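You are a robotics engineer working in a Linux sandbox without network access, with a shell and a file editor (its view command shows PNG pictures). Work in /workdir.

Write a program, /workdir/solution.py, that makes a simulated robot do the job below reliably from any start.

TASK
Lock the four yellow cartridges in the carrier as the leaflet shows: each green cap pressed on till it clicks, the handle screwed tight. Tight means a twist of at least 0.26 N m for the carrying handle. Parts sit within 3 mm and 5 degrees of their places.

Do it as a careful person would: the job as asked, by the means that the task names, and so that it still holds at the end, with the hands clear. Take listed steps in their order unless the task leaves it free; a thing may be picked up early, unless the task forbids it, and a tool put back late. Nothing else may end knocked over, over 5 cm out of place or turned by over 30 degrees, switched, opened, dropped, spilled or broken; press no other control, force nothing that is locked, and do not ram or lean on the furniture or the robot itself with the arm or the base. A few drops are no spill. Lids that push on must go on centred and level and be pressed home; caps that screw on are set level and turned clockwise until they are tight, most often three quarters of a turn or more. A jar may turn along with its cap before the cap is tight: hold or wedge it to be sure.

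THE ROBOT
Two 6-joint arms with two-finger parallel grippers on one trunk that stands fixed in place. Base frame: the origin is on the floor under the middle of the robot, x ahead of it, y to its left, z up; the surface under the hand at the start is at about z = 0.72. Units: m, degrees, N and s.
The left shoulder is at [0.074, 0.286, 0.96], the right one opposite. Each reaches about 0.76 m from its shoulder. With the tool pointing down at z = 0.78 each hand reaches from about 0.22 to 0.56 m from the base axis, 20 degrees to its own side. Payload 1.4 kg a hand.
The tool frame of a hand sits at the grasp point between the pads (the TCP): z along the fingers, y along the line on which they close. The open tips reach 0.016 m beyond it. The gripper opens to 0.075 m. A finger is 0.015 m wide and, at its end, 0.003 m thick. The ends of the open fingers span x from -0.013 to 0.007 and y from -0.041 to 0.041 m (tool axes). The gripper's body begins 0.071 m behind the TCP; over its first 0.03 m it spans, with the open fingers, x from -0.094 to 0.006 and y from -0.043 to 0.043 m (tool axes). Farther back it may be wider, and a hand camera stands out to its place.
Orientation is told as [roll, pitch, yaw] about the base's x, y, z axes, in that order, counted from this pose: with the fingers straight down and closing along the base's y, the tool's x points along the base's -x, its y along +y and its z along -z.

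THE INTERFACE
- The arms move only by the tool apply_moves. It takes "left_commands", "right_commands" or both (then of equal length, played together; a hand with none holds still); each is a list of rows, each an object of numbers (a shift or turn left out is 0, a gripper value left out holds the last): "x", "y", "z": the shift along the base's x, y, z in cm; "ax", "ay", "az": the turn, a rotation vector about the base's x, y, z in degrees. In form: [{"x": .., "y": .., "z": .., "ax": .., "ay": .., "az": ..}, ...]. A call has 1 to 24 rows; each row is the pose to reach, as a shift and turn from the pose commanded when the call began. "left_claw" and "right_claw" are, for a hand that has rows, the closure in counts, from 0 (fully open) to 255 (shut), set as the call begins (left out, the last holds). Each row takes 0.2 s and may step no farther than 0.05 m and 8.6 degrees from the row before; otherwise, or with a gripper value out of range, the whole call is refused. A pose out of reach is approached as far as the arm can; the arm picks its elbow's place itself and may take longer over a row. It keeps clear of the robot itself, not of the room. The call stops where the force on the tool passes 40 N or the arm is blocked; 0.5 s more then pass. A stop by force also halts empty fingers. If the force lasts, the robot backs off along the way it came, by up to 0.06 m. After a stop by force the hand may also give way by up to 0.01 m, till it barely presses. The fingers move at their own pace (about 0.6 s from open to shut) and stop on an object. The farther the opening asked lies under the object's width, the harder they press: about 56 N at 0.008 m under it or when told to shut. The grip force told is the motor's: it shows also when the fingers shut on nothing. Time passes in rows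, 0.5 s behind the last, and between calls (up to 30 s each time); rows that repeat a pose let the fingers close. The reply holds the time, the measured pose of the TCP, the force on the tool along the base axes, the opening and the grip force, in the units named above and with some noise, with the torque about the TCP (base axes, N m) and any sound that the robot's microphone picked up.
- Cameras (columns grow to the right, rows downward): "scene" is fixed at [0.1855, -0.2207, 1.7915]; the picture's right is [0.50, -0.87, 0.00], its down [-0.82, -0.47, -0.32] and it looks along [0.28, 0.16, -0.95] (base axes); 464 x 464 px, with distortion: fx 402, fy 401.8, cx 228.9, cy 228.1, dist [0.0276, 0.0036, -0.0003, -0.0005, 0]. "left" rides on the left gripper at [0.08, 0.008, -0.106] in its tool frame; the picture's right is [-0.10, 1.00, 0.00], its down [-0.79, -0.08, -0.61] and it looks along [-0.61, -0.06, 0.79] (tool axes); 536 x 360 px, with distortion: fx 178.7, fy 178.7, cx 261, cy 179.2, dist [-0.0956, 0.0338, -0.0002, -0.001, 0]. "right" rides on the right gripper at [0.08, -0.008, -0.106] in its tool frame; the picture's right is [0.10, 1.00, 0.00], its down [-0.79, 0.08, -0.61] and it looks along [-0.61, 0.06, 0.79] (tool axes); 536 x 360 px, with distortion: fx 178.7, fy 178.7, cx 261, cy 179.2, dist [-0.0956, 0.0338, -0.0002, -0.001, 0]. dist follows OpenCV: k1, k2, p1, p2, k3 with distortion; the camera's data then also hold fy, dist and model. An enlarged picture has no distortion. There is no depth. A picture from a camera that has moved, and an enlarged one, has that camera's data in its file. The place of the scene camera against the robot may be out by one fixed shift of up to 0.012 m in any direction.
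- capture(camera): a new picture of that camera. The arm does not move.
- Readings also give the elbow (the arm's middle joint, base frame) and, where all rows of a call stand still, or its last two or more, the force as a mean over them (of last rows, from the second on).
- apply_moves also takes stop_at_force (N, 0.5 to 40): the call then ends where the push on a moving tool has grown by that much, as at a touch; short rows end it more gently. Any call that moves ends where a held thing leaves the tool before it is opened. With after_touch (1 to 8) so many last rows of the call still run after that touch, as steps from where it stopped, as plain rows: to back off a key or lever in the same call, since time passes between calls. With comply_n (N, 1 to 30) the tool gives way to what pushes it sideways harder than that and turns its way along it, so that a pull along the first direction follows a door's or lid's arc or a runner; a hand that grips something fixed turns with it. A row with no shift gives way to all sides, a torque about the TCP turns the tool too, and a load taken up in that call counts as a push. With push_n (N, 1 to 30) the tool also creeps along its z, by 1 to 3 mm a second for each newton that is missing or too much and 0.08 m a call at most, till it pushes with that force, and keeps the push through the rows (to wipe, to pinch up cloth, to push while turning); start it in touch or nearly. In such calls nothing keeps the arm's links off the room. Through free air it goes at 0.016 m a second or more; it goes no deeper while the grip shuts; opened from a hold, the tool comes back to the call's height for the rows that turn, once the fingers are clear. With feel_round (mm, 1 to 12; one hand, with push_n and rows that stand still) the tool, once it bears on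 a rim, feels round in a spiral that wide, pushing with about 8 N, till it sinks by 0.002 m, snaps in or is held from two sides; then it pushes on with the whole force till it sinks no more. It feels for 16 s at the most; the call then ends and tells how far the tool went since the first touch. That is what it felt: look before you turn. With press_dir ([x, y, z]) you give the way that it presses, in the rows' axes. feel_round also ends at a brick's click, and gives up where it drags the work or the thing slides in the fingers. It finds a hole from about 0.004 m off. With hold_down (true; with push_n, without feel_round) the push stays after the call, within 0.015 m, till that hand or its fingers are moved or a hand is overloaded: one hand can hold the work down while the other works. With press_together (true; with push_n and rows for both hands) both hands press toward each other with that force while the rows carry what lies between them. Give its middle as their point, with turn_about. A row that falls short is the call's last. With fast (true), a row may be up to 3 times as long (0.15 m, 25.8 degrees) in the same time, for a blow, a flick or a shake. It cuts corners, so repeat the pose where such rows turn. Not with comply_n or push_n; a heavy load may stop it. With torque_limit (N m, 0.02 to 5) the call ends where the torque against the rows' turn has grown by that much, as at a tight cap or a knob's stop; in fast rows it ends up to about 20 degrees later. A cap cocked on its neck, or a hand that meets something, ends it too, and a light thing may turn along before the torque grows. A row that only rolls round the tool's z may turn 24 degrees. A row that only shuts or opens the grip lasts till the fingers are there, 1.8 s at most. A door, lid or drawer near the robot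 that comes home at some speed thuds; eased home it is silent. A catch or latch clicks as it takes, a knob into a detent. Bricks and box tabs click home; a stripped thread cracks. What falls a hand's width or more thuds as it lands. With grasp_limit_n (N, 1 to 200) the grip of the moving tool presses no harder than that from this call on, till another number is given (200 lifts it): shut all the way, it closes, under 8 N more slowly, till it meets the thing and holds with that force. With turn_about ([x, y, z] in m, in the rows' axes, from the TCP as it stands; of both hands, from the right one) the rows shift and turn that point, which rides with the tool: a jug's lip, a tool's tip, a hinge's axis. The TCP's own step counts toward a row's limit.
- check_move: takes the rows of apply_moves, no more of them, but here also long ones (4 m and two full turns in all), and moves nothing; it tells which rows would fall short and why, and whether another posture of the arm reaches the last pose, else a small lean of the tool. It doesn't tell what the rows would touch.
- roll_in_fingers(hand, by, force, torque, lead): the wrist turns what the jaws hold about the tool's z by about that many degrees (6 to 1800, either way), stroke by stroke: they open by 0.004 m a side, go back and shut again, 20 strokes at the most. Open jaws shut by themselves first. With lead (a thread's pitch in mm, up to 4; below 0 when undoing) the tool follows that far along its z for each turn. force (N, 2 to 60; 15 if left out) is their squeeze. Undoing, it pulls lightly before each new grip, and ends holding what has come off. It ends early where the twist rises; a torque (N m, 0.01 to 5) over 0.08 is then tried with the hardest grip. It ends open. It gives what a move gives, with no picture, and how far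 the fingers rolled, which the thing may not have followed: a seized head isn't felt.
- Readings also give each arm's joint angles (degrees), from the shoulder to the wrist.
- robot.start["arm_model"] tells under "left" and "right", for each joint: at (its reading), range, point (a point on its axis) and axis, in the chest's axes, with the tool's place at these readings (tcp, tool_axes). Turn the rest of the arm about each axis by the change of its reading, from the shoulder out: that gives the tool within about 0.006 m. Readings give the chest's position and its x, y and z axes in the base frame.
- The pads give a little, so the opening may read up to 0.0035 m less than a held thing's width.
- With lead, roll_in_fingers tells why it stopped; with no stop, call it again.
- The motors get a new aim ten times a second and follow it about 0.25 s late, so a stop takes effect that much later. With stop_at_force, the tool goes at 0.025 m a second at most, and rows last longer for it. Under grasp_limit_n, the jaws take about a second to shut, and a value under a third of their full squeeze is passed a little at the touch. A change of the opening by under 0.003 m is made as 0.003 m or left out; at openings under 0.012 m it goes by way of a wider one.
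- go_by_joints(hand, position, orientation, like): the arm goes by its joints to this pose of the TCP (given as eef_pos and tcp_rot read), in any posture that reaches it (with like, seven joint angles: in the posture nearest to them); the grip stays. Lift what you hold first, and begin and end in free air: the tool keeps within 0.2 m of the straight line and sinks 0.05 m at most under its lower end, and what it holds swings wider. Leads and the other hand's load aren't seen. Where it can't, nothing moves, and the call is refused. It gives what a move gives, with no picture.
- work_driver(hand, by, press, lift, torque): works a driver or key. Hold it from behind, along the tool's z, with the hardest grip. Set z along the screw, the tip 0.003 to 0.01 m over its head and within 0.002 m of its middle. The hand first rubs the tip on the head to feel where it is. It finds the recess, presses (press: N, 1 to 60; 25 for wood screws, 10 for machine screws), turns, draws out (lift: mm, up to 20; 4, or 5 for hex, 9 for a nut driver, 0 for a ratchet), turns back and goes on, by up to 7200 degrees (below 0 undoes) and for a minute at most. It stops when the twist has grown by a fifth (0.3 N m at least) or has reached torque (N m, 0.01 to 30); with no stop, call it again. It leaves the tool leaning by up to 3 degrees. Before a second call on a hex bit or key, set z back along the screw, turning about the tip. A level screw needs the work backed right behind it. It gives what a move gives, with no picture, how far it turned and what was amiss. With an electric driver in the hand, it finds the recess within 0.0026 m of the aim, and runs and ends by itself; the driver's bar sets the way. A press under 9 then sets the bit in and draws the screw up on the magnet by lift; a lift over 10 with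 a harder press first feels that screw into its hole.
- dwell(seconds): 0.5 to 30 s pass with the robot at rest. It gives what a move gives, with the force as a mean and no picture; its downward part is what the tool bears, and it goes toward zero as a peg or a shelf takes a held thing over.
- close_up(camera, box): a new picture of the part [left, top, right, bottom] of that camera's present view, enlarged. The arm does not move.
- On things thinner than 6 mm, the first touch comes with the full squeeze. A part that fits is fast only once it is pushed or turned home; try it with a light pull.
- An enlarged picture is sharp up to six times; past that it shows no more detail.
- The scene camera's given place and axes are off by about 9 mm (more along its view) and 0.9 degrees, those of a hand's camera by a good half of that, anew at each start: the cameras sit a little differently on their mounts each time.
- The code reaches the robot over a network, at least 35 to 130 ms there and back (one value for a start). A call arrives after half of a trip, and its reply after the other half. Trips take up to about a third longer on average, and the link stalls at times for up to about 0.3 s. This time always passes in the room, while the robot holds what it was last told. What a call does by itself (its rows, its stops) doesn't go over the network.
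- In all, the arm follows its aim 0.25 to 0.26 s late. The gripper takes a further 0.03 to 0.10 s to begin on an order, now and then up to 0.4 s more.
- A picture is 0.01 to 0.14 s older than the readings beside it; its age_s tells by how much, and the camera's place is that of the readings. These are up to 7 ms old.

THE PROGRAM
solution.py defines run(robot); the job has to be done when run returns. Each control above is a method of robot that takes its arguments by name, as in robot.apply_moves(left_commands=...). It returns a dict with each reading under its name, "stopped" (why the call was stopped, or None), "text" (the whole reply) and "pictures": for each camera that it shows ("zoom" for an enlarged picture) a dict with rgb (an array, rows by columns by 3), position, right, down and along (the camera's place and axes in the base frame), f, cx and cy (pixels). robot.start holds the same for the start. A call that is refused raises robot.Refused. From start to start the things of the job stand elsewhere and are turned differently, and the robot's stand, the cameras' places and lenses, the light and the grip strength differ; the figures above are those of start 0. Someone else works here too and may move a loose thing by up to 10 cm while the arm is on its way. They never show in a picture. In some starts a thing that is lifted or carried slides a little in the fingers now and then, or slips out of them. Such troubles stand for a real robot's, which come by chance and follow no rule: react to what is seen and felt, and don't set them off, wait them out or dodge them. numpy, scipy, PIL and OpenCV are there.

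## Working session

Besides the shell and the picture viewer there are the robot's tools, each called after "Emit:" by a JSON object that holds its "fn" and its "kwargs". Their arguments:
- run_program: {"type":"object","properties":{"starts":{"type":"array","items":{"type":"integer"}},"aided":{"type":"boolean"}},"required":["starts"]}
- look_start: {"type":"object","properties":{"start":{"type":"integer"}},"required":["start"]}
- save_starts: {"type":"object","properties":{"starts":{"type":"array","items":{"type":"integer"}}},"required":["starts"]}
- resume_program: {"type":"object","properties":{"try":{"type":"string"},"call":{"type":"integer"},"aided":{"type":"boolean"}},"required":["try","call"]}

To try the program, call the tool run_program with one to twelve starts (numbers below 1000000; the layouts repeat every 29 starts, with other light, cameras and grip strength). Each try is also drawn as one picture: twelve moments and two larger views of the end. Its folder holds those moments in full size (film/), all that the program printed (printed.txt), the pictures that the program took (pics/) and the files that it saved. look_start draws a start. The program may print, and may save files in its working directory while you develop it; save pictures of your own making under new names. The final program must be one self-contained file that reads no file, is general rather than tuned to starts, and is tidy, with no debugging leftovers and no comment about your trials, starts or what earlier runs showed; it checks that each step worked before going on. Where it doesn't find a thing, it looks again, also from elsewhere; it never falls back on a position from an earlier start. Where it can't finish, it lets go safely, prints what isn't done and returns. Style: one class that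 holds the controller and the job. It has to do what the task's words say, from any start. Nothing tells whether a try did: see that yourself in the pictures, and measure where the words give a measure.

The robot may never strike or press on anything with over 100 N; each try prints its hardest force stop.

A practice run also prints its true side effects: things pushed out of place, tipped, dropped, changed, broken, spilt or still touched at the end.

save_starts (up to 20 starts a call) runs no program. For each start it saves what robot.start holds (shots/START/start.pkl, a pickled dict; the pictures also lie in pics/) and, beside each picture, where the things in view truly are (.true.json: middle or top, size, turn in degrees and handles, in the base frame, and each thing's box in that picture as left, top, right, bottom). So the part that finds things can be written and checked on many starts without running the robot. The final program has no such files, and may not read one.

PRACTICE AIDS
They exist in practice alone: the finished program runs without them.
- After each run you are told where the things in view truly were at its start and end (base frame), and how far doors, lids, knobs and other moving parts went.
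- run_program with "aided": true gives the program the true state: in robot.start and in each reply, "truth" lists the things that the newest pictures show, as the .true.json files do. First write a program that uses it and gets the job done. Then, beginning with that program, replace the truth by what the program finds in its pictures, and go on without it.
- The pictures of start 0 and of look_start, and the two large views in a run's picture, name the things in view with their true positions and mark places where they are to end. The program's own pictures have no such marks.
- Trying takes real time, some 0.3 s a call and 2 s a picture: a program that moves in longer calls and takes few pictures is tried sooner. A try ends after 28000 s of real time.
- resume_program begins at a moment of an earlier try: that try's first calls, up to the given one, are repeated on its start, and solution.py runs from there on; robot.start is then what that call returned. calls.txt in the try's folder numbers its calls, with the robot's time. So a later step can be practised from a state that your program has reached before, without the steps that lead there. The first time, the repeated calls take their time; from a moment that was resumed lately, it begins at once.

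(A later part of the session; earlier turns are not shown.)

```bash
cd /workdir/my; ls; wc -l src/*; cat src/10_head* src/20_parts*
```

```text
__pycache__
a.png
b.png
ba.py
build.py
c.png
cams.py
cams5.pkl
cams8.pkl
colours.pkl
dev.py
dim.json
dim2.json
dims.py
drops.txt
dry.py
e1.py
e2.py
e3.py
e4.py
e5.py
e6.py
err.py
err2.py
job.py
kin0.py
lg.py
lib.py
mo.py
mont.py
ortho.py
p1.py
p10.py
p11.py
p12.py
p13.py
p14.py
p15.py
p16.py
p17.py
p18.py
p2.py
p3.py
p4.py
p5.py
p6.py
p7.py
p8.py
p9.py
pick_survey.py
relook.py
run_all.py
run_hook.py
sfm.py
sl.sh
sm.sh
src
src_v1
src_v2
src_v3
src_v4
src_v5
src_v6
src_v7
src_v8
sub.py
t_42.py
t_all_looks.py
t_bias.py
t_bias2.py
t_block.py
t_body.py
t_body2.py
t_c15.py
t_c41.py
t_cap.py
t_cap2.py
t_col.py
t_col2.py
t_cov.py
t_crop.py
t_drop.py
t_ends.py
t_find.py
t_h.py
t_h2.py
t_han.py
t_hard.py
t_hard2.py
t_hollow.py
t_hover.py
t_hres.py
t_leaf.py
t_mc.py
t_mnt.py
t_mnt2.py
t_order.py
t_plan.py
t_plat.py
t_plat2.py
t_plat3.py
t_r2.py
t_r3.py
t_raw.py
t_res.py
t_route.py
t_short.py
t_slide.py
t_stiff.py
t_stroke.py
t_w2.py
t_w3.py
t_w4.py
t_w5.py
t_w6.py
t_why.py
t_why2.py
t_wire.py
vis.py
x_body.py
x_yoke.py
   196 src/10_head.py
   167 src/20_parts.py
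   243 src/30_vision.py
   238 src/40_core.py
   206 src/50_find.py
   211 src/60_move.py
   425 src/70_hands.py
   343 src/80_job.py
  2029 total
"""Lock four gas cartridges in their carrier: cartridges, yoke plate, stem caps, carrying handle.

The hand cameras match the outlines of the parts. One Kalman filter takes these matches and
keeps both the poses of the parts and the errors of the arms, so that all moves are planned in
true poses. Lengths are in metres and angles in radians; tables of dimensions are in millimetres.
"""
import re
from functools import lru_cache
from itertools import chain, islice, product
from types import SimpleNamespace as Record

import cv2
import numpy as np
from numpy.linalg import inv, norm
from scipy.spatial import ConvexHull
from scipy.spatial.distance import cdist
from scipy.spatial.transform import Rotation

MM = 1e-3
DEG = np.pi / 180
X, Y, Z = range(3)
EYE = np.eye(4)
UP = np.array([0.0, 0.0, 1.0])


# ---------------------------------------------------------------- poses

def frame(place, axes=np.eye(3)):
    """Pose matrix; this and the other pose helpers also take stacks."""
    place = np.asarray(place, float)
    pose = np.zeros(np.broadcast_shapes(place.shape[:-1], axes.shape[:-2]) + (4, 4))
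    pose[..., :3, :3], pose[..., :3, 3], pose[..., 3, 3] = axes, place, 1
    return pose


def shift(x=0.0, y=0.0, z=0.0):
    return frame(np.stack(np.broadcast_arrays(x, y, z), -1))


def turn(axis, angle):
    pose = np.zeros(np.shape(angle) + (4, 4)) + EYE
    a, b = (axis + 1) % 3, (axis + 2) % 3
    pose[..., a, a] = pose[..., b, b] = np.cos(angle)
    pose[..., b, a], pose[..., a, b] = np.sin(angle), -np.sin(angle)
    return pose


def twist(step):
    """Pose for a step given as rotation vector and shift."""
    return frame(step[..., 3:], Rotation.from_rotvec(step[..., :3]).as_matrix())


def untwist(pose):
    return np.concatenate([Rotation.from_matrix(pose[..., :3, :3]).as_rotvec(), pose[..., :3, 3]], -1)


def adjoint(pose):
    """Matrix that rewrites a small step of this frame as a step of its parent frame."""
    axes = pose[:3, :3]
    return np.block([[axes, 0 * axes], [np.cross(pose[:3, 3], axes.T).T, axes]])


def apply(pose, points):
    return points @ np.swapaxes(pose[..., :3, :3], -1, -2) + pose[..., None, :3, 3]


def between(start, end, shares):
    """Poses on the straight way from start to end."""
    return start @ twist(np.multiply.outer(shares, untwist(inv(start) @ end)))


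def lean(pose):
    """Angle between the z axis of a pose and the vertical."""
    return np.arccos(np.clip(pose[..., 2, 2], -1, 1))


def lies(pose):
    return abs(pose[2, 2]) < 0.7


def stands(pose):
    return lean(pose) % np.pi < DEG


def heading(pose):
    return np.arctan2(pose[..., 1, 0], pose[..., 0, 0])


def pointing(yaw, tilt):
    """Tool axes with the fingers tilted from straight down toward the heading yaw."""
    return turn(Z, yaw) @ turn(Y, np.pi - tilt)


def bearing(tool):
    """The heading toward which the fingers are tilted."""
    return np.arctan2(-tool[0, 1], tool[1, 1])


def ramp(value, low, high):
    return np.clip((value - low) / (high - low), 0, 1)


# ---------------------------------------------------------------- the arms

SIDES = {"left": 1, "right": -1}
JOINTS = [((0, 0, 0), Z), ((0.02, 0, 0), Y), ((0, 0, 0.264), Y),
          ((0.245, 0, 0.06), Y), ((0.074, 0, 0), Z), ((0, 0, 0), X)]
FLANGE = shift(0.1663, 0, -0.044) @ turn(Y, 90 * DEG)
JOINT_LOW = np.array([-110, -70, -54, -84, -82, -113]) * DEG
JOINT_HIGH = np.array([110, 112, 80, 84, 82, 113]) * DEG
JOINT_RESERVE = 3.5 * DEG  # the joints can go this far beyond the ranges above
JOINT_LEVERS = np.array([0.45, 0.45, 0.4, 0.25, 0.2, 0.12])
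LINK_MASSES = [(1, (0, 0, 0.13), 1.47), (2, (0.12, 0, 0.054), 0.98), (3, (0.05, 0, 0), 0.47),
               (4, (0, 0, 0), 0.4), (6, (-0.044, 0, -0.09), 0.6)]
JOINT_STIFFNESS = np.array([80, 80, 80, 10, 10, 10])
MOST_LAG = 1.2 * DEG  # what friction can hold a joint back by; more means that the hand is touching something
BARRED = r"row (\d+): the arm would meet[^;]*; short by ([\d.]+) m"  # how a reply tells that a call ended early
FULL_OPENING = 75 * MM
PARKED = np.array([0, -20, 10, 75, 0, 0]) * DEG
OUTLOOKS = np.array([[-35, 15, -5, 70, 30, 30], [-55, 0, 20, 60, 40, 105], [-5, 20, -15, 75, 15, 90],
                     [-35, 20, -10, 60, -45, 10], [-25, 35, -30, 75, -40, -100]]) * DEG  # for the left arm

# What is unknown about an arm: joint offsets, joint softness (per N m), the seats of the
# shoulder and of the camera, and a small wander of the tool that fades as the arm moves.
OFFSETS, SOFTNESS, SHOULDER, MOUNT, WANDER = (slice(i, i + 6) for i in range(0, 30, 6))
ERROR_MEAN = np.r_[np.zeros(6), np.array([0, 0.04, 0.07, 0.25, 0.7, 0.7]) * DEG, np.zeros(18)]
ERROR_SPREAD = np.r_[np.array([0.3, 1, 1, 2.5, 2.5, 2.5, 0.01, 0.03, 0.04, 0.2, 0.4, 0.4]) * DEG,
                     np.repeat([0.3 * DEG, 7 * MM, 0.45 * DEG, 4 * MM, 0.15 * DEG, 0.6 * MM], 3)]


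def link_poses(joints):
    """Poses of the six links and the tool in the shoulder's frame."""
    pose, poses = EYE, []
    for i, (offset, axis) in enumerate(JOINTS):
        pose = pose @ frame(offset) @ turn(axis, joints[..., i])
        poses.append(pose)
    return np.stack(poses + [pose @ FLANGE], -3)


def joints_for(tool):
    """Joint angles that put the tool at a pose in the shoulder's frame; a straight elbow if too far."""
    wrist = tool @ inv(FLANGE)
    swing = np.arctan2(wrist[..., 1, 3], wrist[..., 0, 3])
    wrist = turn(Z, -swing) @ wrist
    pitch = np.arctan2(-wrist[..., 2, 0], wrist[..., 0, 0])
    out = wrist[..., 0, 3] - 0.02 - 0.074 * np.cos(pitch)
    up = wrist[..., 2, 3] + 0.074 * np.sin(pitch)
    upper, fore, span = 0.264, np.hypot(0.245, 0.06), np.hypot(out, up)
    rise = np.arctan2(out, up) - np.arccos(np.clip((upper ** 2 + span ** 2 - fore ** 2) / (2 * upper * span), -1, 1))
    dip = np.arctan2(upper * np.cos(rise) - up, out - upper * np.sin(rise)) + np.arctan2(0.06, 0.245)
    return np.stack([swing, rise, dip - rise, pitch - dip, np.arcsin(np.clip(wrist[..., 1, 0], -1, 1)),
                     np.arctan2(-wrist[..., 1, 2], wrist[..., 1, 1])], -1)


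def joint_room(joints):
    """Angle by which the joints keep within their ranges."""
    return np.minimum(joints - JOINT_LOW, JOINT_HIGH - joints).min(-1)


def weight_torques(joints, masses):
    """Torques on the joints from masses, each given as link, place on the link and mass."""
    links = link_poses(joints)
    axes = np.stack([links[..., i, :3, axis] for i, (_, axis) in enumerate(JOINTS)], -2)
    torques = 0
    for link, place, mass in masses:
        lever = apply(links[..., link, :, :], np.array([place])) - links[..., :6, :3, 3]
        moment = lever[..., 0] * axes[..., 1] - lever[..., 1] * axes[..., 0]
        torques = torques + 9.81 * mass * moment * (np.arange(6) <= link)
    return torques


@lru_cache(maxsize=64)
def arm_lumps(side, opening):
    """The convex lumps of an arm, from the shoulder out: each a link and balls (x, y, z, radius) that cover it."""
    finger = []
    for z in (14.5, 10, 5, 0, -6, -13, -21, -30, -40, -52):
        radius = np.interp(z, [-55, -15, 16], [11, 3, 1.5])
        back = np.interp(z - radius, [-60, -40, 16], [-94, -50, -6])
        across = np.linspace(back + radius, 6 - radius, 2 if z > 2 else 3 if z > -25 else 4)
        finger += [(x, opening / MM / 2 + radius, z, radius) for x in across]
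    lumps = [(1, [(0, 0, z, 45) for z in (135, 178, 221, 264)]),
             (2, [(x, 0, 60, 38) for x in (20, 75, 130, 185, 245)]),
             (3, [(35, 0, 30, 38), (74, 0, 60, 36), (74, 0, 15, 36)]),
             (6, [(89, 8 * side, -118, 21)] + [(x, 4 * side, -120, 9) for x in (0, 20, 40, 60)]),
             (6, [(-44, 0, z, 31) for z in (-100, -130, -160)]),
             (6, [(x, y, -75, 13) for x in (-84, -64, -44, -24, -4) for y in (-30, -10, 10, 30)]),
             (6, finger), (6, np.multiply(finger, [1, -1, 1, 1]))]
    return [(link, np.array(balls, float) * MM) for link, balls in lumps]


def wrap(balls, pose=EYE):
    """Convex hull of balls: its corners and its planes."""
    ways = np.array(list(product((-1, 1), repeat=3))) * 0.75
    hull = ConvexHull(apply(pose, (balls[:, None, :3] + (balls[:, None, 3:] + MM) * ways).reshape(-1, 3)))
    return hull.points[hull.vertices], hull.equations


# ---------------------------------------------------------------- the parts

OTHER, BLUE, GREEN, YELLOW, BLACK, STEEL = range(6)
TABLE_TOP, BOARD_TOP = 0.72, 0.735
BOARD_MIDDLE, BOARD_HALF = np.array([-0.02, 0]), np.array([0.165, 0.44])  # seen from the carrier
POCKETS = np.array([[40, -40], [40, 40], [-40, -40], [-40, 40]]) * MM


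def lathe(profile, paint, at=EYE, smooth=()):
    """Solid of revolution from (radius, height) corners; the smooth corners show no edge."""
    profile = np.array(profile, float) * MM
    return Record(profile=profile, paint=np.broadcast_to(paint, len(profile) - 1), at=at, smooth=smooth)


def plate(half, corner, thickness, hole=0):
    """Square plate with round corners and perhaps a hole over each pocket."""
    return Record(profile=None, half=half * MM, corner=corner * MM, top=thickness * MM, hole=hole * MM, at=EYE)


def block(half_x, half_y, low, high, corner=0, at=EYE):
    """Obstacle: a box whose upright edges are rounded."""
    return Record(half=np.array([half_x, half_y, (high - low) / 2]) * MM, corner=corner * MM,
                  at=at @ shift(z=(low + high) / 2 * MM))


def drum(radius, low, high, at=EYE):
    return block(radius, radius, low, high, radius, at)


def block_distance(box, points):
    """Signed distance from a block of points given in its own frame."""
    over = np.abs(points) - box.half
    x, y, z = over[..., 0] + box.corner, over[..., 1] + box.corner, over[..., 2]
    side = np.hypot(np.maximum(x, 0), np.maximum(y, 0)) + np.minimum(np.maximum(x, y), 0) - box.corner
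    return np.hypot(np.maximum(side, 0), np.maximum(z, 0)) + np.minimum(np.maximum(side, z), 0)


def block_skin(box):
    """Points spread over the surface of a block."""
    grid = np.array(list(product(*(np.linspace(-1, 1, max(2, int(2 * half / 0.02) + 2)) for half in box.half))))
    points = grid[np.abs(grid).max(1) == 1] * box.half
    core = np.clip(points[:, :2], box.corner - box.half[:2], box.half[:2] - box.corner)
    out = points[:, :2] - core
    points[:, :2] = core + out * np.minimum(1, box.corner / (norm(out, axis=1, keepdims=True) + 1e-9))
    return apply(box.at, points)


def part(name, colour, middle, mass, solids, blocks, rests):
    """A kind of part; rests are its stable poses over a point of a flat top, the usual one first."""
    return Record(name=name, colour=colour, middle=np.array([0, 0, middle * MM]), mass=mass, solids=solids,
                  blocks=blocks, rests=rests, skin=np.vstack([block_skin(box) for box in blocks]))


def lying(height, tilt, middle):
    return shift(z=height * MM) @ turn(X, tilt * DEG) @ shift(z=-middle * MM)


BAR = shift(z=40.5 * MM) @ turn(Y, 90 * DEG)
CARRIER = part(
    "carrier", BLUE, 20, 0.5,
    [plate(82.3, 30, 7.4), lathe([(9, 7.4), (9, 180), (3.8, 180), (3.8, 216), (0, 216)], STEEL)]
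    + [lathe([(38.6, 7.4), (38.6, 28.8), (35.5, 28.8), (33.9, 26.3), (33.9, 7.4)], BLUE, shift(*at), smooth=(2,))
       for at in POCKETS],
    [block(81, 81, 0, 30, 35), drum(9, 0, 180), drum(4.5, 180, 216)], [EYE])
CARTRIDGE = part(
    "cartridge", YELLOW, 81, 0.39,
    [lathe([(0, 0), (33, 0), (33, 3), (32.55, 3), (32.55, 158.6), (33.2, 158.6), (33.2, 163), (29, 165), (24, 173),
            (16, 178), (19.5, 180), (16.5, 182), (5.5, 182), (5.5, 184), (2, 184), (2, 191), (0, 191)],
           [STEEL] * 3 + [YELLOW] + [STEEL] * 12)],
    [drum(33, 0, 166), drum(21, 166, 182), drum(4, 182, 191)], [EYE, lying(33, 90, 85)])
VALVE = np.vstack([(turn(Z, np.arange(24) * 15 * DEG)[:, :3, 0] * radius + height * UP) * MM
                   for radius, height in ((22, 174.5), (19, 181), (15, 182), (11, 182), (7, 182), (3, 184))])
YOKE = part(
    "yoke plate", BLUE, 6, 0.12,
    [plate(75, 14, 4, 24.4), lathe([(14.9, 4), (14.9, 26), (4.5, 26), (4.5, 0)], BLUE)],
    [block(75, 75, 0, 4, 13), drum(15, 4, 26)], [shift(z=10 * MM)])
CAP = part(
    "cap", GREEN, 8.4, 0.005,
    [lathe([(0, 0), (12.5, 0), (12.5, 1), (11.1, 16.75), (0, 16.75)], GREEN, smooth=(2,))],
    [drum(12.4, 0, 17)], [EYE, lying(17, 180, 0), lying(11.8, 95, 8)])
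MOUTH = turn(Z, np.arange(24) * 15 * DEG)[:, :3, 0] * np.r_[3:8, 9:13:0.5][:, None, None] * MM  # inside, then the rim
HANDLE = part(
    "handle", BLACK, 25, 0.04,
    [lathe([(0, 0), (15.75, 0), (15.75, 14.4), (10.85, 14.4), (10.85, 36), (0, 36)], BLACK),
     lathe([(0, -28.85), (7.2, -28.85), (8.8, -27.2), (8.8, 27.2), (7.2, 28.85), (0, 28.85)], BLACK, BAR)],
    [drum(16, 0, 14), drum(11, 14, 40), drum(8.5, -29, 29, BAR)], [lying(12.6, 103, 25), EYE])
PROPS = [lying(20, tilt, 25) for tilt in (78, 128)]  # the handle may lie half on the table and half on the board


ASIDES = np.array([radius * turn(Z, angle * DEG)[:2, 0] for radius, angles in
                   ((0, [0]), (1, [180, 60, 300, 120, 240, 0]), (1.8, [150, 210, 90, 270, 30, 330])) for angle in angles])
YAWS = turn(Z, np.arange(36) * 10 * DEG)


def turnings(kind, rest, step=1):
    """The poses that look different as a resting part is turned on the spot."""
    return YAWS[:kind.period if stands(rest) else None:step] @ rest


def grasp_at(height, tilt, slide):
    """Pose of a tool that closes along a part's x axis, at a height, with that spot a slide beyond the TCP."""
    return shift(z=height * MM) @ turn(Z, 90 * DEG) @ pointing(0, tilt * DEG) @ shift(z=-slide * MM)


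def opening_for(width):
    return min(width + 22 * MM, FULL_OPENING)


def holds(kind, approach, period, choices):
    """Give a part its grasps, each a width, a height, a tilt, a slide and a cost. It looks alike every period of YAWS."""
    kind.approach, kind.period = approach * MM, period
    kind.yaws = np.arange(len(YAWS)) % (period if kind is HANDLE else 1) == 0
    kept = []
    for width, *place, cost in choices:
        grasp = grasp_at(*place)
        balls = np.vstack([balls for _, balls in arm_lumps(1, opening_for(width * MM))[3:]])
        balls[:, 1] -= np.where(balls[:, 2] > -0.06, np.sign(balls[:, 1]), 0) * (opening_for(width * MM) - width * MM) / 2
        gaps = np.min([block_distance(box, apply(inv(box.at) @ grasp, balls[:, :3])) for box in kind.blocks], 0)
        if (gaps - balls[:, 3] > np.where(balls[:, 2] > -0.06, -1, 7) * MM).all():
            kept.append((grasp, width * MM, cost))
    kind.grasps, kind.widths, kind.costs = map(np.array, zip(*kept))


CARRIER.period = 9
holds(CARTRIDGE, 85, 1, [(65, height, tilt, 0, abs(height - 142) / 60 + min(abs(tilt - 25) / 70, 1) ** 2)
                         for height in (148, 138, 120, 100, 85, 65, 45, 30) for tilt in range(-150, 151, 10)
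                         if height > 110 and -50 <= tilt <= 100 or 70 < height < 110 or height < 70 and tilt > 110])
holds(YOKE, 55, 9, [(30, 17, tilt, slide, (tilt / 60) ** 2 + slide / 20) for slide in (5, 8) for tilt in range(-20, 51, 5)])
holds(CAP, 55, 1, [(23, 13, tilt, 11, (tilt / 40) ** 2) for tilt in range(-70, 71, 5)]
      + [(23, 9, tilt, 12, 2) for tilt in range(-175, 181, 5) if abs(tilt) > 35]
      + [(23, 3, tilt, 12, 3) for tilt in np.arange(-142.5, -129, 1.5)])
holds(HANDLE, 60, 18, [(width, height, tilt, slide, (tilt / 90) ** 2 + slide / 10)
                       for width, height, slide in ((58, 40.5, 7), (58, 40.5, 12), (58, 40.5, 14), (32, 7, 10))
                       for tilt in range(-170, 171, 10)])



def seats(kind, places, height, hover, entry, entered, play, pecks, rounds, push=0, cant=0):
    """Give a part its seats on the carrier, and the heights over them: to hover, of first touch and once it is in.

    It goes in within some play, and is tried in rounds of pecks, with a look between them. It may need a push (N).
    With a cant (degrees) it is put in leaning outward, so that its rim finds the hole.
    """
    kind.seats = [shift(*place, height * MM) for place in places]
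    kind.hover, kind.entry, kind.entered, kind.play = np.array([hover, entry, entered, play]) * MM
    kind.pecks, kind.rounds, kind.push, kind.cant = pecks, rounds, push, cant * DEG


seats(CARTRIDGE, POCKETS, 7.4, 40, 26, 18.5, 1.2, 1, 5, push=20, cant=5)
seats(YOKE, [(0, 0)], 180, 48, 37, 28, 0.8, 12, 5)
seats(CAP, POCKETS, 189, 24, 11, 6, 0.8, 2, 8, push=30)
seats(HANDLE, [(0, 0)], 211, 17, 5, 2.5, 0.8, 10, 6)
SPOTS = np.array(list(product(np.linspace(-6, 6, 49), repeat=2))) * MM
NUDGES = np.array([[-1.5, 0], [2, 0], [-4, 0], [0, 2.5], [0, -2.5]]) * MM  # outward and sideways
LIFT = shift(z=0.03)
SURROUNDINGS = [block(1000, 1000, -100, -15), block(*BOARD_HALF / MM, -15, 0),  # table and board
                block(8, 87, 0, 12, at=shift(-0.019, -0.335)), block(8, 87, 0, 12, at=shift(0.119, -0.335)),  # rails
                block(600, 50, 0, 2000, at=shift(y=-0.545)),  # wall
                block(100, 270, -20, 290, at=shift(0.185, -0.22) @ turn(Y, 20 * DEG) @ shift(0.1))]  # leaflet, amply
PLATFORM = np.zeros((0, 3)), np.array([[1, 0, 0, -0.165], [0, 0, 1, -0.86], [0, 0, -1, 0.83]])  # as a hull
LEAFLET = (CARTRIDGE, YOKE, CAP, HANDLE)
SMALL = (CAP, HANDLE)  # their outlines tell little unless they are seen from close by
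FAIR_MATCH = 0.45  # a thing counts as seen if this share of its outline is found
MOST_SETBACKS = 14
THREAD_PITCH, THREAD_LENGTH = 1.25 * MM, 5 * MM
SNUG_TORQUE, TIGHT_TORQUE = 0.35, 0.6  # N m; well over the 0.26 asked for, as the joints' friction blurs them
```

```bash
cd /workdir/my; cat src/30_vision* src/40_core*
```

```text
# ---------------------------------------------------------------- pictures

def likeness(rgb):
    """How much each white-balanced pixel looks like each paint, from 0 to 1."""
    red, green, blue = np.moveaxis(rgb, -1, 0)
    total = red + green + blue + 12
    warm, leafy = (red - blue) / total, (green - (red + blue) / 2) / total
    is_blue = ramp(-warm - leafy, 0.05, 0.2)
    is_green = ramp(leafy - 0.5 * warm, 0.04, 0.2)
    is_yellow = ramp(warm + 3 * leafy, 0.31, 0.5) * ramp(warm, 0.1, 0.25)
    is_washed_out = ramp(leafy - 0.15 * warm, 0.01, 0.03) * ramp(warm, 0.07, 0.14) * ramp(total, 480, 560)
    is_grey = ramp(np.abs(warm) + np.abs(leafy), 0.125, 0.065)
    is_black = np.maximum(is_grey * ramp(total, 350, 250), ramp(total, 85, 55))
    return np.stack([0 * total, is_blue, is_green, np.maximum(is_yellow, is_washed_out), is_black, is_grey], -1)


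def project(view, points):
    """Pixels of points given in the camera's frame; far outside the picture if the lens can't see them."""
    depth = np.maximum(points[..., 2], 1e-4)
    x, y = points[..., 0] / depth, points[..., 1] / depth
    r2 = np.minimum(x * x + y * y, 9)
    k1, k2, p1, p2, k3 = view.distortion
    gain = 1 + r2 * (k1 + r2 * (k2 + r2 * k3))
    x, y = x * gain + 2 * p1 * x * y + p2 * (r2 + 2 * x * x), y * gain + p1 * (r2 + 2 * y * y) + 2 * p2 * x * y
    return np.clip(np.stack([x, y], -1) * view.focal + view.centre, -9000, 9000)


def sample(image, pixels, border=cv2.BORDER_REPLICATE):
    return cv2.remap(image, pixels.astype(np.float32), None, cv2.INTER_LINEAR, borderMode=border)


def ray_hits(solid, eye, rays):
    """Multiple of each ray at which it first meets a solid (all in the solid's frame), and the paint there."""
    with np.errstate(all="ignore"):
        if solid.profile is None:
            depth = (np.array([0, solid.top]) - eye[2]) / rays[:, 2:]
            spot = np.abs(eye[:2] + depth[..., None] * rays[:, None, :2])
            inside = norm(np.maximum(spot - solid.half + solid.corner, 0), axis=2) < solid.corner
            inside &= (norm(spot - POCKETS[1], axis=2) >= solid.hole) & (depth > 0)
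            return np.where(inside, depth, np.inf).min(1), np.full(len(rays), BLUE)
        (r0, z0), (r1, z1) = solid.profile[:-1].T, solid.profile[1:].T
        flat = z0 == z1
        slope = np.where(flat, 0, (r1 - r0) / (z1 - z0))
        rise, radius = rays[:, 2:], r0 + slope * (eye[2] - z0)
        square, mixed = (rays[:, :2] ** 2).sum(1, keepdims=True), rays[:, :2] @ eye[:2, None]
        a, b = square - (slope * rise) ** 2, mixed - radius * slope * rise
        root = np.sqrt(b * b - a * (eye[:2] @ eye[:2] - radius ** 2))
        depth = np.full(a.shape, np.inf)
        for hit in ((-b - root) / a, (-b + root) / a):
            z = eye[2] + hit * rise
            depth = np.where(((z - z0) * (z - z1) <= 0) & (hit > 0) & (hit < depth), hit, depth)
        hit = (z0 - eye[2]) / rise
        r = np.sqrt(eye[:2] @ eye[:2] + 2 * hit * mixed + hit * hit * square)
        depth = np.where(flat, np.where(((r - r0) * (r - r1) <= 0) & (hit > 0), hit, np.inf), depth)
        return depth.min(1), solid.paint[depth.argmin(1)]


def cast(scene, rays):
    """First hits of rays from the origin in a scene of (pose, part) pairs: depths and paints."""
    depth, paint = np.full(len(rays), np.inf), np.full(len(rays), OTHER)
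    ways = rays / norm(rays, axis=1, keepdims=True)
    for pose, kind in scene:
        middle = apply(pose, kind.skin.mean(0))[0]
        size = norm(kind.skin - kind.skin.mean(0), axis=1).max() + 5 * MM
        near = np.flatnonzero(middle @ middle - (ways @ middle) ** 2 < size ** 2)
        for solid in kind.solids if len(near) else ():
            back = inv(pose @ solid.at)
            hit, colour = ray_hits(solid, back[:3, 3], rays[near] @ back[:3, :3].T)
            paint[near] = np.where(hit < depth[near], colour, paint[near])
            depth[near] = np.minimum(hit, depth[near])
    return depth, paint


def ring(radius, step):
    count = int(np.clip(2 * np.pi * radius / step, 16, 120))
    return turn(Z, (np.arange(count) + 0.5) * 2 * np.pi / count)[:, :3, 0]


def edge_rows(points, along, outward, paint):
    return np.column_stack([*np.broadcast_arrays(points, along, outward), np.broadcast_to(paint, len(points))])


def plate_edges(solid, eye, step):
    """Edges of a plate as seen from eye, in rows of point, direction, outward direction and paint."""
    straight = solid.half - solid.corner
    round_ = ring(solid.corner, step)
    points, normals = [round_ * solid.corner + np.sign(round_) * straight], [round_]
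    line = np.linspace(-straight, straight, int(2 * straight / step) + 2)[:, None]
    for out in turn(Z, np.arange(4) * 90 * DEG)[:, :3, 0]:
        points.append(out * solid.half + line * np.cross(UP, out))
        normals.append(out + 0 * line)
    for pocket in POCKETS if solid.hole else ():
        points.append(ring(solid.hole, step) * solid.hole + [*pocket, 0])
        normals.append(-ring(solid.hole, step))
    points, normals = np.vstack(points), np.vstack(normals)
    upper = (((eye - points) * normals).sum(1) > 0) != (eye[2] > solid.top)
    points[:, 2] = upper * solid.top
    return edge_rows(points, np.cross(UP, normals), normals + np.outer(2 * upper - 1, UP), BLUE)


def lathe_edges(solid, eye, step):
    """Edges of a solid of revolution as seen from eye, in the same rows."""
    corners, paint, rows = solid.profile, solid.paint, []
    slopes = np.diff(corners, axis=0) / norm(np.diff(corners, axis=0), axis=1, keepdims=True)
    normals = slopes[:, ::-1] * [1, -1]

    def swept(out, pair):
        return out * pair[..., :1] + UP * pair[..., 1:]

    for i in range(1, len(slopes)):
        out = ring(corners[i, 0], step)
        points, along = swept(out, corners[i]), np.cross(UP, out)
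        before, after = swept(out, normals[i - 1]), swept(out, normals[i])
        see_before, see_after = (((eye - points) * normal).sum(1) > 0 for normal in (before, after))
        convex = normals[i - 1] @ slopes[i] < 0
        if convex:
            rim = edge_rows(points, along, before + after, np.where(see_before, paint[i - 1], paint[i]))
            rows.append(rim[see_before != see_after])
        if paint[i - 1] != paint[i]:
            k, way, seen = (i, -1, see_after) if paint[i - 1] == STEEL else (i - 1, 1, see_before)
            border = edge_rows(points, along, way * swept(out, slopes[k]), paint[k])
            rows.append(border[see_before & see_after if convex else seen])
        elif convex and i not in solid.smooth and paint[i] != STEEL:
            rows.append(edge_rows(points, along, before, paint[i])[see_before & see_after])
    for i in np.flatnonzero(normals[:, 0] > 0.2):
        cosine = normals[i] @ (corners[i] - [0, eye[2]]) / (normals[i, 0] * norm(eye[:2]) + 1e-12)
        count = round(norm(corners[i + 1] - corners[i]) / step)
        line = corners[i] + np.outer(np.arange(count) + 0.5, corners[i + 1] - corners[i]) / max(count, 1)
        for way in (1, -1) if abs(cosine) < 1 else ():
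            out = turn(Z, np.arctan2(eye[1], eye[0]) + way * np.arccos(cosine))[:3, 0]
            rows.append(edge_rows(swept(out, line), swept(out, slopes[i]), swept(out, normals[i]), paint[i]))
    return np.vstack(rows)


def visible_edges(view, pose, kind, scene, hulls):
    """Points on the edges that a part should show, with their pixels and outward normals.

    The part's pose, the scene and the hulls of the robot are given in the camera's frame.
    """
    step = 6 * max(norm(apply(pose, kind.middle)), 0.08) / view.focal[0]
    rows = []
    for solid in kind.solids:
        edges = (plate_edges if solid.profile is None else lathe_edges)(solid, inv(pose @ solid.at)[:3, 3], step)
        edges[:, :9] = (edges[:, :9].reshape(-1, 3) @ solid.at[:3, :3].T).reshape(-1, 9)
        edges[:, :3] += solid.at[:3, 3]
        rows.append(edges)
    rows = np.vstack(rows)
    pixels = project(view, apply(pose, rows[:, :3]))
    rows = rows[((pixels > 4) & (pixels < np.array(view.image.shape[1::-1]) - 5)).all(1)]
    points, paint = apply(pose, rows[:, :3]), rows[:, 9].astype(int)
    pixels, distance = project(view, points), norm(points, axis=1)
    along, outward = (project(view, points + 1e-4 * rows[:, i:i + 3] @ pose[:3, :3].T) - pixels for i in (3, 6))
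    normals = along[:, ::-1] * [1, -1] / (norm(along, axis=1, keepdims=True) + 1e-12)
    normals *= np.where((normals * outward).sum(1, keepdims=True) < 0, -1, 1)
    aside = np.c_[normals, 0 * distance] * points[:, 2:] / view.focal[0] * 1.5
    depth, met = (found.reshape(2, -1) for found in cast(scene, np.vstack([points + aside, points - aside])))
    keep = depth[0] * distance > distance - 5 * MM - 2 * norm(aside, axis=1)
    keep &= (depth[1] * distance > distance - 60 * MM) & (met[1] == paint)
    keep &= (met[0] != paint) | (paint == BLUE) | (paint == GREEN)
    length = np.minimum(1, 1.5 * norm(along, axis=1) * distance / (1e-4 * view.focal[0]))
    keep &= np.diff(np.cumsum(length) // 1, prepend=0) > 0  # thin out edges that run away from the camera
    for _, planes in hulls:
        toward = (points + aside) @ planes[:, :3].T + 1e-12
        crossing = -planes[:, 3] / toward
        enter, leave = np.where(toward < 0, crossing, 0).max(1), np.where(toward > 0, crossing, np.inf).min(1)
        keep &= (enter > leave) | ((enter > 1) & (paint < BLACK))
    return Record(points=rows[keep, :3], pixels=pixels[keep], normals=normals[keep], paint=paint[keep],
                  inner=(met[0] == paint)[keep])


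def seek_edges(view, edges, reach):
    """For each edge point, the offset along its normal of the best edge in the picture, and its strength."""
    steps = np.arange(-int(reach) - 4, int(reach) + 5)
    line = edges.pixels[:, None] + steps[:, None] * edges.normals[:, None]
    along = edges.normals[:, None, ::-1] * [1, -1]
    colours = sum(sample(view.image, line + aside * along) for aside in (-1.5, 0, 1.5)) / 3
    change = norm(colours[:, 4:-2] - colours[:, 2:-4], axis=2)
    contrast = change / (colours[:, 3:-3].mean(2) + 20)
    like = np.take_along_axis(likeness(colours), edges.paint[:, None, None], 2)[..., 0]
    fits = np.where(edges.inner[:, None], like[:, :-6] * like[:, 6:], np.clip(like[:, :-6] - like[:, 6:], 0, 1))
    light = colours.sum(2) + 12
    dusky = ramp(np.ptp(colours, axis=2) / light, 0.2, 0.12) * ramp(light, 300, 200) * (edges.paint == BLACK)[:, None]
    fits = np.maximum(fits, dusky[:, :-6] * ramp(light[:, 6:] / light[:, :-6], 1.2, 1.7))
    glossy = ramp((colours[..., 0] - colours[..., 2]) / light, 0.03, 0.08) * (edges.paint == YELLOW)[:, None]
    fits = np.maximum(fits, 0.6 * glossy[:, :-6] * ramp(light[:, :-6] / light[:, 6:], 1.1, 1.4))
    fits = np.maximum(fits, 0.5 * ramp(contrast, 0.1, 0.3) * (edges.paint == STEEL)[:, None])  # it may mirror any colour
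    peak = np.pad((change[:, 1:-1] >= change[:, 2:]) & (change[:, 1:-1] > change[:, :-2]), ((0, 0), (1, 1)))
    strength, steps = ramp(contrast, 0, 0.12) * fits * peak, steps[3:-3]
    score = strength * (0.3 + 0.7 * ramp(contrast, 0, 0.5)) * np.exp(-(steps / reach) ** 2)
    row, best = np.arange(len(score)), score.argmax(1).clip(1, len(steps) - 2)
    low, mid, high = (change[row, best + i] for i in (-1, 0, 1))
    return steps[best] + np.clip(0.5 * (low - high) / (low - 2 * mid + high - 1e-6), -0.5, 0.5), strength[row, best]


def slide_edges(view, edges, colour, reach):
    """Shift in pixels that lays the whole outline best over a patch of its colour."""
    outer = ~edges.inner & (edges.paint == colour)
    pixels, normals = edges.pixels[outer], edges.normals[outer]
    if not len(pixels):
        return np.zeros(2)
    shifts = np.array(list(product(np.linspace(-reach, reach, 25), repeat=2)))
    like, band = np.ascontiguousarray(view.like[..., colour]), max(2, reach / 12)
    score = sum(way * sample(like, pixels - way * band * normals + shifts[:, None]).mean(1) for way in (1, -1))
    return shifts[(score - 0.05 * (shifts ** 2).sum(1) / reach ** 2).argmax()]


def edge_slopes(view, pose, edges):
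    """Pixels by which the edge points move outward with a step of the part, and with its seeming swell."""
    points = apply(pose, edges.points)
    moved = project(view, points[:, None] + 1e-5 * pose[:3, :3].T) - project(view, points)[:, None]
    slope = (moved * edges.normals[:, None]).sum(2) / 1e-5
    swell = np.hypot(0.3, 0.2 * MM * norm(slope, axis=1)) * ~edges.inner
    return np.c_[np.cross(edges.points, slope), slope, swell]


def edge_information(pose, slopes, offsets, weights):
    """What edge offsets tell of a part's pose, allowing for swell and for flaws of the model."""
    sight = inv(pose)[:3, 3]
    flaws = np.diag(np.repeat([0.15 * DEG, 0.2 * MM], 3) ** 2)
    flaws[3:, 3:] += np.outer(sight, sight) * 0.004 ** 2
    nuisance = np.c_[slopes[:, :6] @ np.linalg.cholesky(flaws), slopes[:, 6]]
    both = np.c_[nuisance, slopes[:, :6], offsets]
    gram = both.T @ (both * weights[:, None])
    gram = gram[7:, 7:] - gram[7:, :7] @ np.linalg.solve(gram[:7, :7] + np.eye(7), gram[:7, 7:])
    return gram[:6, :6], gram[:6, 6]


CELL = 3 * MM
TABLE_CELLS = np.stack(np.meshgrid(np.arange(0.13, 0.86, CELL), np.arange(-0.54, 0.62, CELL), indexing="ij"), -1)


def footprints(kind, rest):
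    """Poses of a part at rest, each with a filter that answers to its patch on a map of the table."""
    reach = int(norm(apply(rest, kind.skin)[:, :2], axis=1).max() / CELL) + 6
    cells = np.stack(np.meshgrid(*[np.arange(-reach, reach + 1) * CELL] * 2, indexing="ij"), -1)
    rays = np.c_[cells.reshape(-1, 2), np.full(cells.size // 2, -9.0)]
    for pose in turn(Z, -40 * DEG) @ turnings(kind, rest):
        paint = cast([(shift(z=-9.0) @ pose, kind)], rays)[1].reshape(cells.shape[:2])
        inside = (paint != OTHER if stands(rest) else paint == kind.colour).astype(np.uint8)
        around = cv2.dilate(inside, np.ones((9, 9))) - cv2.dilate(inside, np.ones((3, 3)))
        yield pose, (inside / inside.sum() - 0.7 * around / around.sum()).astype(np.float32)


# ---------------------------------------------------------------- the job

class CarrierJob:
    """The controller of both arms and the job that it does."""

    def __init__(self, robot):
        self.robot, self.random = robot, np.random.default_rng(0)
        self.arms = []
        for i, (name, side) in enumerate(SIDES.items()):
            shoulder = shift(*robot.start["chest position"]) @ shift(0.06, 0.3 * side)
            self.arms.append(Record(name=name, side=side, slots=slice(30 * i, 30 * i + 30), shoulder=shoulder,
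                                    errors=ERROR_MEAN.copy(), load=(6, UP, 0), aim=None, lag=0, held=None,
                                    width=0, origin=None, white=np.ones(3), mounts=[], view=None))
        self.covariance = np.diag(np.tile(ERROR_SPREAD, 2) ** 2)
        self.things, self.lost, self.failed = [], [], []
        for kind in [CARRIER] + [CARTRIDGE] * 4 + [YOKE] + [CAP] * 4 + [HANDLE]:
            count = len(self.covariance)
            self.covariance = np.pad(self.covariance, (0, 6))
            self.lost.append(Record(slots=slice(count, count + 6), kind=kind, pose=EYE, on=None,
                                    seat=None, match=None, shown=0, told=False, votes=0, zone=[]))
        self.carrier, self.board, self.daring = self.lost[0], None, 0
        self.clicked, self.screwed, self.tight = False, 0, False
        self.body = [block(300, 440, 805, 860, at=shift(-0.135)), block(300, 440, 0, 805, at=shift(-0.17)),
                     drum(50, 860, 1800, shift(-0.1)), *(drum(50, -100, 20, arm.shoulder) for arm in self.arms)]
        self.furniture = [block(400, 700, 0, 950, at=shift(0.6))]
        self.read(robot.start)
        for arm in self.arms:
            arm.aim = arm.reading

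    # ------------------------------------------------------------ where arms and things truly are

    def read(self, reply):
        """Take the readings of a reply."""
        self.reply = reply
        self.clicked |= any(sound in (reply.get("heard") or "") for sound in ("snap", "click"))
        for arm in self.arms:
            axes = Rotation.from_euler("xyz", reply[arm.name + "_tcp_rot"], degrees=True).as_matrix()
            self.track(arm, frame(reply[arm.name + "_eef_pos"], axes) @ pointing(0, 0))
            arm.opening = reply[arm.name + "_width"]

    def track(self, arm, reading):
        joints = joints_for(inv(arm.shoulder) @ reading)
        if arm.aim is not None:
            self.fade_wander(arm, np.abs(joints - arm.joints) @ JOINT_LEVERS)
        arm.reading, arm.joints = reading, joints

    def fade_wander(self, arm, travel):
        kept, slots = np.exp(-travel / 0.2), np.arange(arm.slots.start, arm.slots.stop)[WANDER]
        arm.errors[WANDER] *= kept
        self.covariance[slots] *= kept
        self.covariance[:, slots] *= kept
        self.covariance[slots, slots] += (1 - kept ** 2) * ERROR_SPREAD[WANDER] ** 2

    def true_joints(self, arm):
        sag = arm.errors[SOFTNESS] * weight_torques(arm.joints, LINK_MASSES + [arm.load])
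        return arm.joints + arm.errors[OFFSETS] + sag

    def true_links(self, arm, joints):
        links = arm.shoulder @ twist(arm.errors[SHOULDER]) @ link_poses(joints)
        links[..., 6, :, :] = links[..., 6, :, :] @ twist(arm.errors[WANDER])
        return links

    def tool(self, arm):
        return self.true_links(arm, self.true_joints(arm))[6]

    def solve(self, arm, tool):
        """True joint angles for true poses of the tool."""
        return joints_for(inv(arm.shoulder @ twist(arm.errors[SHOULDER])) @ tool @ inv(twist(arm.errors[WANDER])))

    def tool_with_slopes(self, arm, joints, load, mount=None):
        """True pose of the tool, or of the camera on its mount, and how it changes with the unknowns."""
        errors = arm.errors + np.vstack([np.zeros(30), 1e-6 * np.eye(30)])
        joints = joints + errors[:, OFFSETS] + errors[:, SOFTNESS] * weight_torques(joints, LINK_MASSES + [load])
        poses = arm.shoulder @ twist(errors[:, SHOULDER]) @ link_poses(joints)[:, 6] @ twist(errors[:, WANDER])
        if mount is not None:
            poses = poses @ mount @ twist(errors[:, MOUNT])
        slopes = np.zeros((6, len(self.covariance)))
        slopes[:, arm.slots] = untwist(inv(poses[0]) @ poses[1:]).T / 1e-6
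        return poses[0], slopes

    def pose_with_slopes(self, thing):
        """True pose of a thing, which may ride on an arm or on the carrier, and its slopes."""
        if thing.on is None:
            under, slopes = EYE, np.zeros((6, len(self.covariance)))
        elif thing.on in self.arms:
            under, slopes = self.tool_with_slopes(thing.on, thing.on.joints, thing.on.load)
        else:
            under, slopes = self.pose_with_slopes(thing.on)
        slopes = adjoint(inv(thing.pose)) @ slopes
        slopes[:, thing.slots] += np.eye(6)
        return under @ thing.pose, slopes

    def pose(self, thing):
        if thing.on in self.arms:
            return self.tool(thing.on) @ thing.pose
        return thing.pose if thing.on is None else self.pose(thing.on) @ thing.pose

    def middle(self, thing):
        return apply(self.pose(thing), thing.kind.middle)[0]

    def believe(self, thing, on, pose, turns, shifts, pivot=None):
        """Start afresh with a thing's pose on its support, with spreads (degrees, mm) along the support's axes."""
        thing.on, thing.pose = on, pose
        self.covariance[thing.slots] = self.covariance[:, thing.slots] = 0
        self.doubt(thing, turns, shifts, pivot)

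    def doubt(self, thing, turns, shifts, pivot=None):
        pivot = apply(thing.pose, thing.kind.middle)[0] if pivot is None else pivot
        spread = adjoint(inv(thing.pose) @ frame(pivot)) * np.r_[np.multiply(turns, DEG), np.multiply(shifts, MM)]
        self.covariance[thing.slots, thing.slots] += spread @ spread.T

    def correct(self, step):
        for arm in self.arms:
            arm.errors = arm.errors + step[arm.slots]
        for thing in self.things:
            thing.pose = thing.pose @ twist(step[thing.slots])

    # ------------------------------------------------------------ looking

    def balls(self, arm, joints=None, opening=None):
        """Middles and radii of the balls that cover an arm."""
        links = self.true_links(arm, self.true_joints(arm) if joints is None else joints)
        lumps = arm_lumps(arm.side, arm.opening if opening is None else opening)
        middles = np.concatenate([apply(links[..., link, :, :], balls[:, :3]) for link, balls in lumps], -2)
        return middles, np.concatenate([balls[:, 3] for _, balls in lumps])

    def other(self, arm):
        return self.arms[arm is self.arms[0]]

    def camera(self, view):
        return self.tool_with_slopes(view.arm, view.joints, view.load, view.mount)

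    def picture(self, arm, box=None):
        """A new view of a hand camera, whole or enlarged."""
        if box is None:
            shot = self.robot.capture(camera=arm.name)["pictures"][arm.name]
        else:
            shot = self.robot.close_up(camera=arm.name, box=[int(edge) for edge in box])["pictures"]["zoom"]
        camera = frame(shot["position"], Rotation.from_matrix(np.c_[shot["right"], shot["down"], shot["along"]]).as_matrix())
        arm.mounts += [untwist(inv(arm.reading) @ camera)] if box is None else []
        mount, joints = twist(np.median(arm.mounts, 0)), arm.joints
        self.track(arm, camera @ inv(mount))  # the arm may have crept on since its last move
        arm.lag = arm.lag + joints - arm.joints
        image = cv2.GaussianBlur(np.asarray(shot["rgb"] / arm.white, np.float32), (0, 0), 0.8)
        other = self.other(arm)
        links = self.true_links(other, self.true_joints(other))
        view = Record(arm=arm, joints=arm.joints, load=arm.load, image=image, like=likeness(image), mount=mount,
                      focal=np.array([shot["f"], shot.get("fy") or shot["f"]]),
                      centre=np.array([shot["cx"], shot["cy"]]),
                      distortion=np.zeros(5) if shot.get("dist") is None else shot["dist"],
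                      hand=[wrap(balls) for _, balls in arm_lumps(arm.side, arm.opening)[-4:]],
                      beside=[wrap(balls, links[link]) for link, balls in arm_lumps(other.side, other.opening)]
                      + [PLATFORM])
        arm.view = view if box is None else arm.view
        return view

    def balance_white(self, view):
        """Take the camera's colour cast from the grey fingers."""
        mask = np.zeros(view.image.shape[:2], np.uint8)
        for corners, _ in self.robot_in(view, EYE)[2:4]:
            cv2.fillConvexPoly(mask, cv2.convexHull(project(view, corners).astype(np.int32)), 1)
        grey = view.image[cv2.erode(mask, np.ones((25, 25))) > 0] + 0.1
        view.arm.white = view.arm.white * np.median(grey / grey.mean(1, keepdims=True), 0)

    def robot_in(self, view, camera):
        """The hulls of the robot that may hide things in a view, in the camera's frame."""
        mount = view.mount @ twist(view.arm.errors[MOUNT])
        return [(apply(inv(eye), corners), planes @ eye)
                for eye, hulls in ((mount, view.hand), (camera, view.beside)) for corners, planes in hulls]

    def sightings(self, view, things):
        """For each of the things in a view: its pose seen from the camera, the slopes of that, its edges."""
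        camera, camera_slopes = self.camera(view)
        scene = [(inv(camera) @ self.pose(thing), thing.kind) for thing in self.things]
        hulls, found = self.robot_in(view, camera), []
        for thing in things:
            pose, slopes = self.pose_with_slopes(thing)
            pose = inv(camera) @ pose
            edges = visible_edges(view, pose, thing.kind, scene, hulls)
            if len(edges.points) >= 8:
                found.append(Record(thing=thing, pose=pose, edges=edges, edge_slopes=edge_slopes(view, pose, edges),
                                    slopes=slopes - adjoint(inv(pose)) @ camera_slopes))
        return found

    def measure(self, view, sighting, stage):
        """Seek the edges of a sighting, from stage to stage in a narrower band."""
        edges, outward = sighting.edges, sighting.edge_slopes[:, :6] @ sighting.slopes
        spread = np.sqrt(((outward @ self.covariance) * outward).sum(1).mean())
        sighting.finest = 2.5 + 0.6 * MM * np.median(norm(sighting.edge_slopes[:, 3:6], axis=1))
        sighting.reach = max(sighting.finest, min(3 * spread + 1, 45) * 0.55 ** stage)
        if stage == 0 and sighting.reach > 8:
            sighting.offsets = edges.normals @ slide_edges(view, edges, sighting.thing.kind.colour, sighting.reach)
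            sighting.strength = np.full(len(edges.points), 0.5)
        else:
            sighting.offsets, sighting.strength = seek_edges(view, edges, sighting.reach)
        sighting.misses = sighting.offsets

    def absorb(self, view, things):
        """Iterated Kalman update from a view. Leaves in each thing the share of its outline that matched."""
        count = len(self.covariance)
        moved, last = np.zeros(count), False
        for thing in things:
            thing.match = None
        for stage in range(9):
            sightings = self.sightings(view, things)
            for seen in sightings:
                self.measure(view, seen, stage)
                if last:
                    hits = (seen.strength > 0.25) & (np.abs(seen.offsets) < 0.55 * seen.finest)
                    outer = ~seen.edges.inner * np.where(seen.edges.paint == STEEL, 0.3, 1)
                    seen.thing.match = hits @ outer / outer.sum() if outer.sum() > 6 else None
                    seen.thing.shown = outer.sum()
            if last:
                sightings = [seen for seen in sightings if (seen.thing.match or 0) > FAIR_MATCH]
            footings = [self.footing(seen.thing) for seen in sightings if seen.thing.kind in SMALL and self.at_rim(seen.thing)]
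            for softness in (1, 0.6, 0.45):
                information, pull = np.zeros((count, count)), np.zeros(count)
                for gap, slopes in footings:
                    information += np.outer(slopes, slopes) / (3 * MM) ** 2
                    pull -= slopes * gap / (3 * MM) ** 2
                for seen in sightings:
                    weights = seen.strength / (1 + (seen.misses / (softness * seen.reach)) ** 2) ** 2
                    weights = weights * np.where(seen.edges.paint == STEEL, 0.3, 1) * (3 / seen.reach) ** 2
                    square, line = edge_information(seen.pose, seen.edge_slopes, seen.offsets, weights)
                    information += seen.slopes.T @ square @ seen.slopes
                    pull += seen.slopes.T @ line
                gain = np.linalg.solve(np.eye(count) + self.covariance @ information, self.covariance)
                step = gain @ (pull + information @ moved) - moved
                for seen in sightings:
                    seen.misses = seen.offsets - seen.edge_slopes[:, :6] @ seen.slopes @ step
            self.correct(step)
            moved += step
            if last:
                break
            last = stage == 7 or all(seen.reach <= seen.finest for seen in sightings)
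        self.covariance = (gain + gain.T) / 2
```

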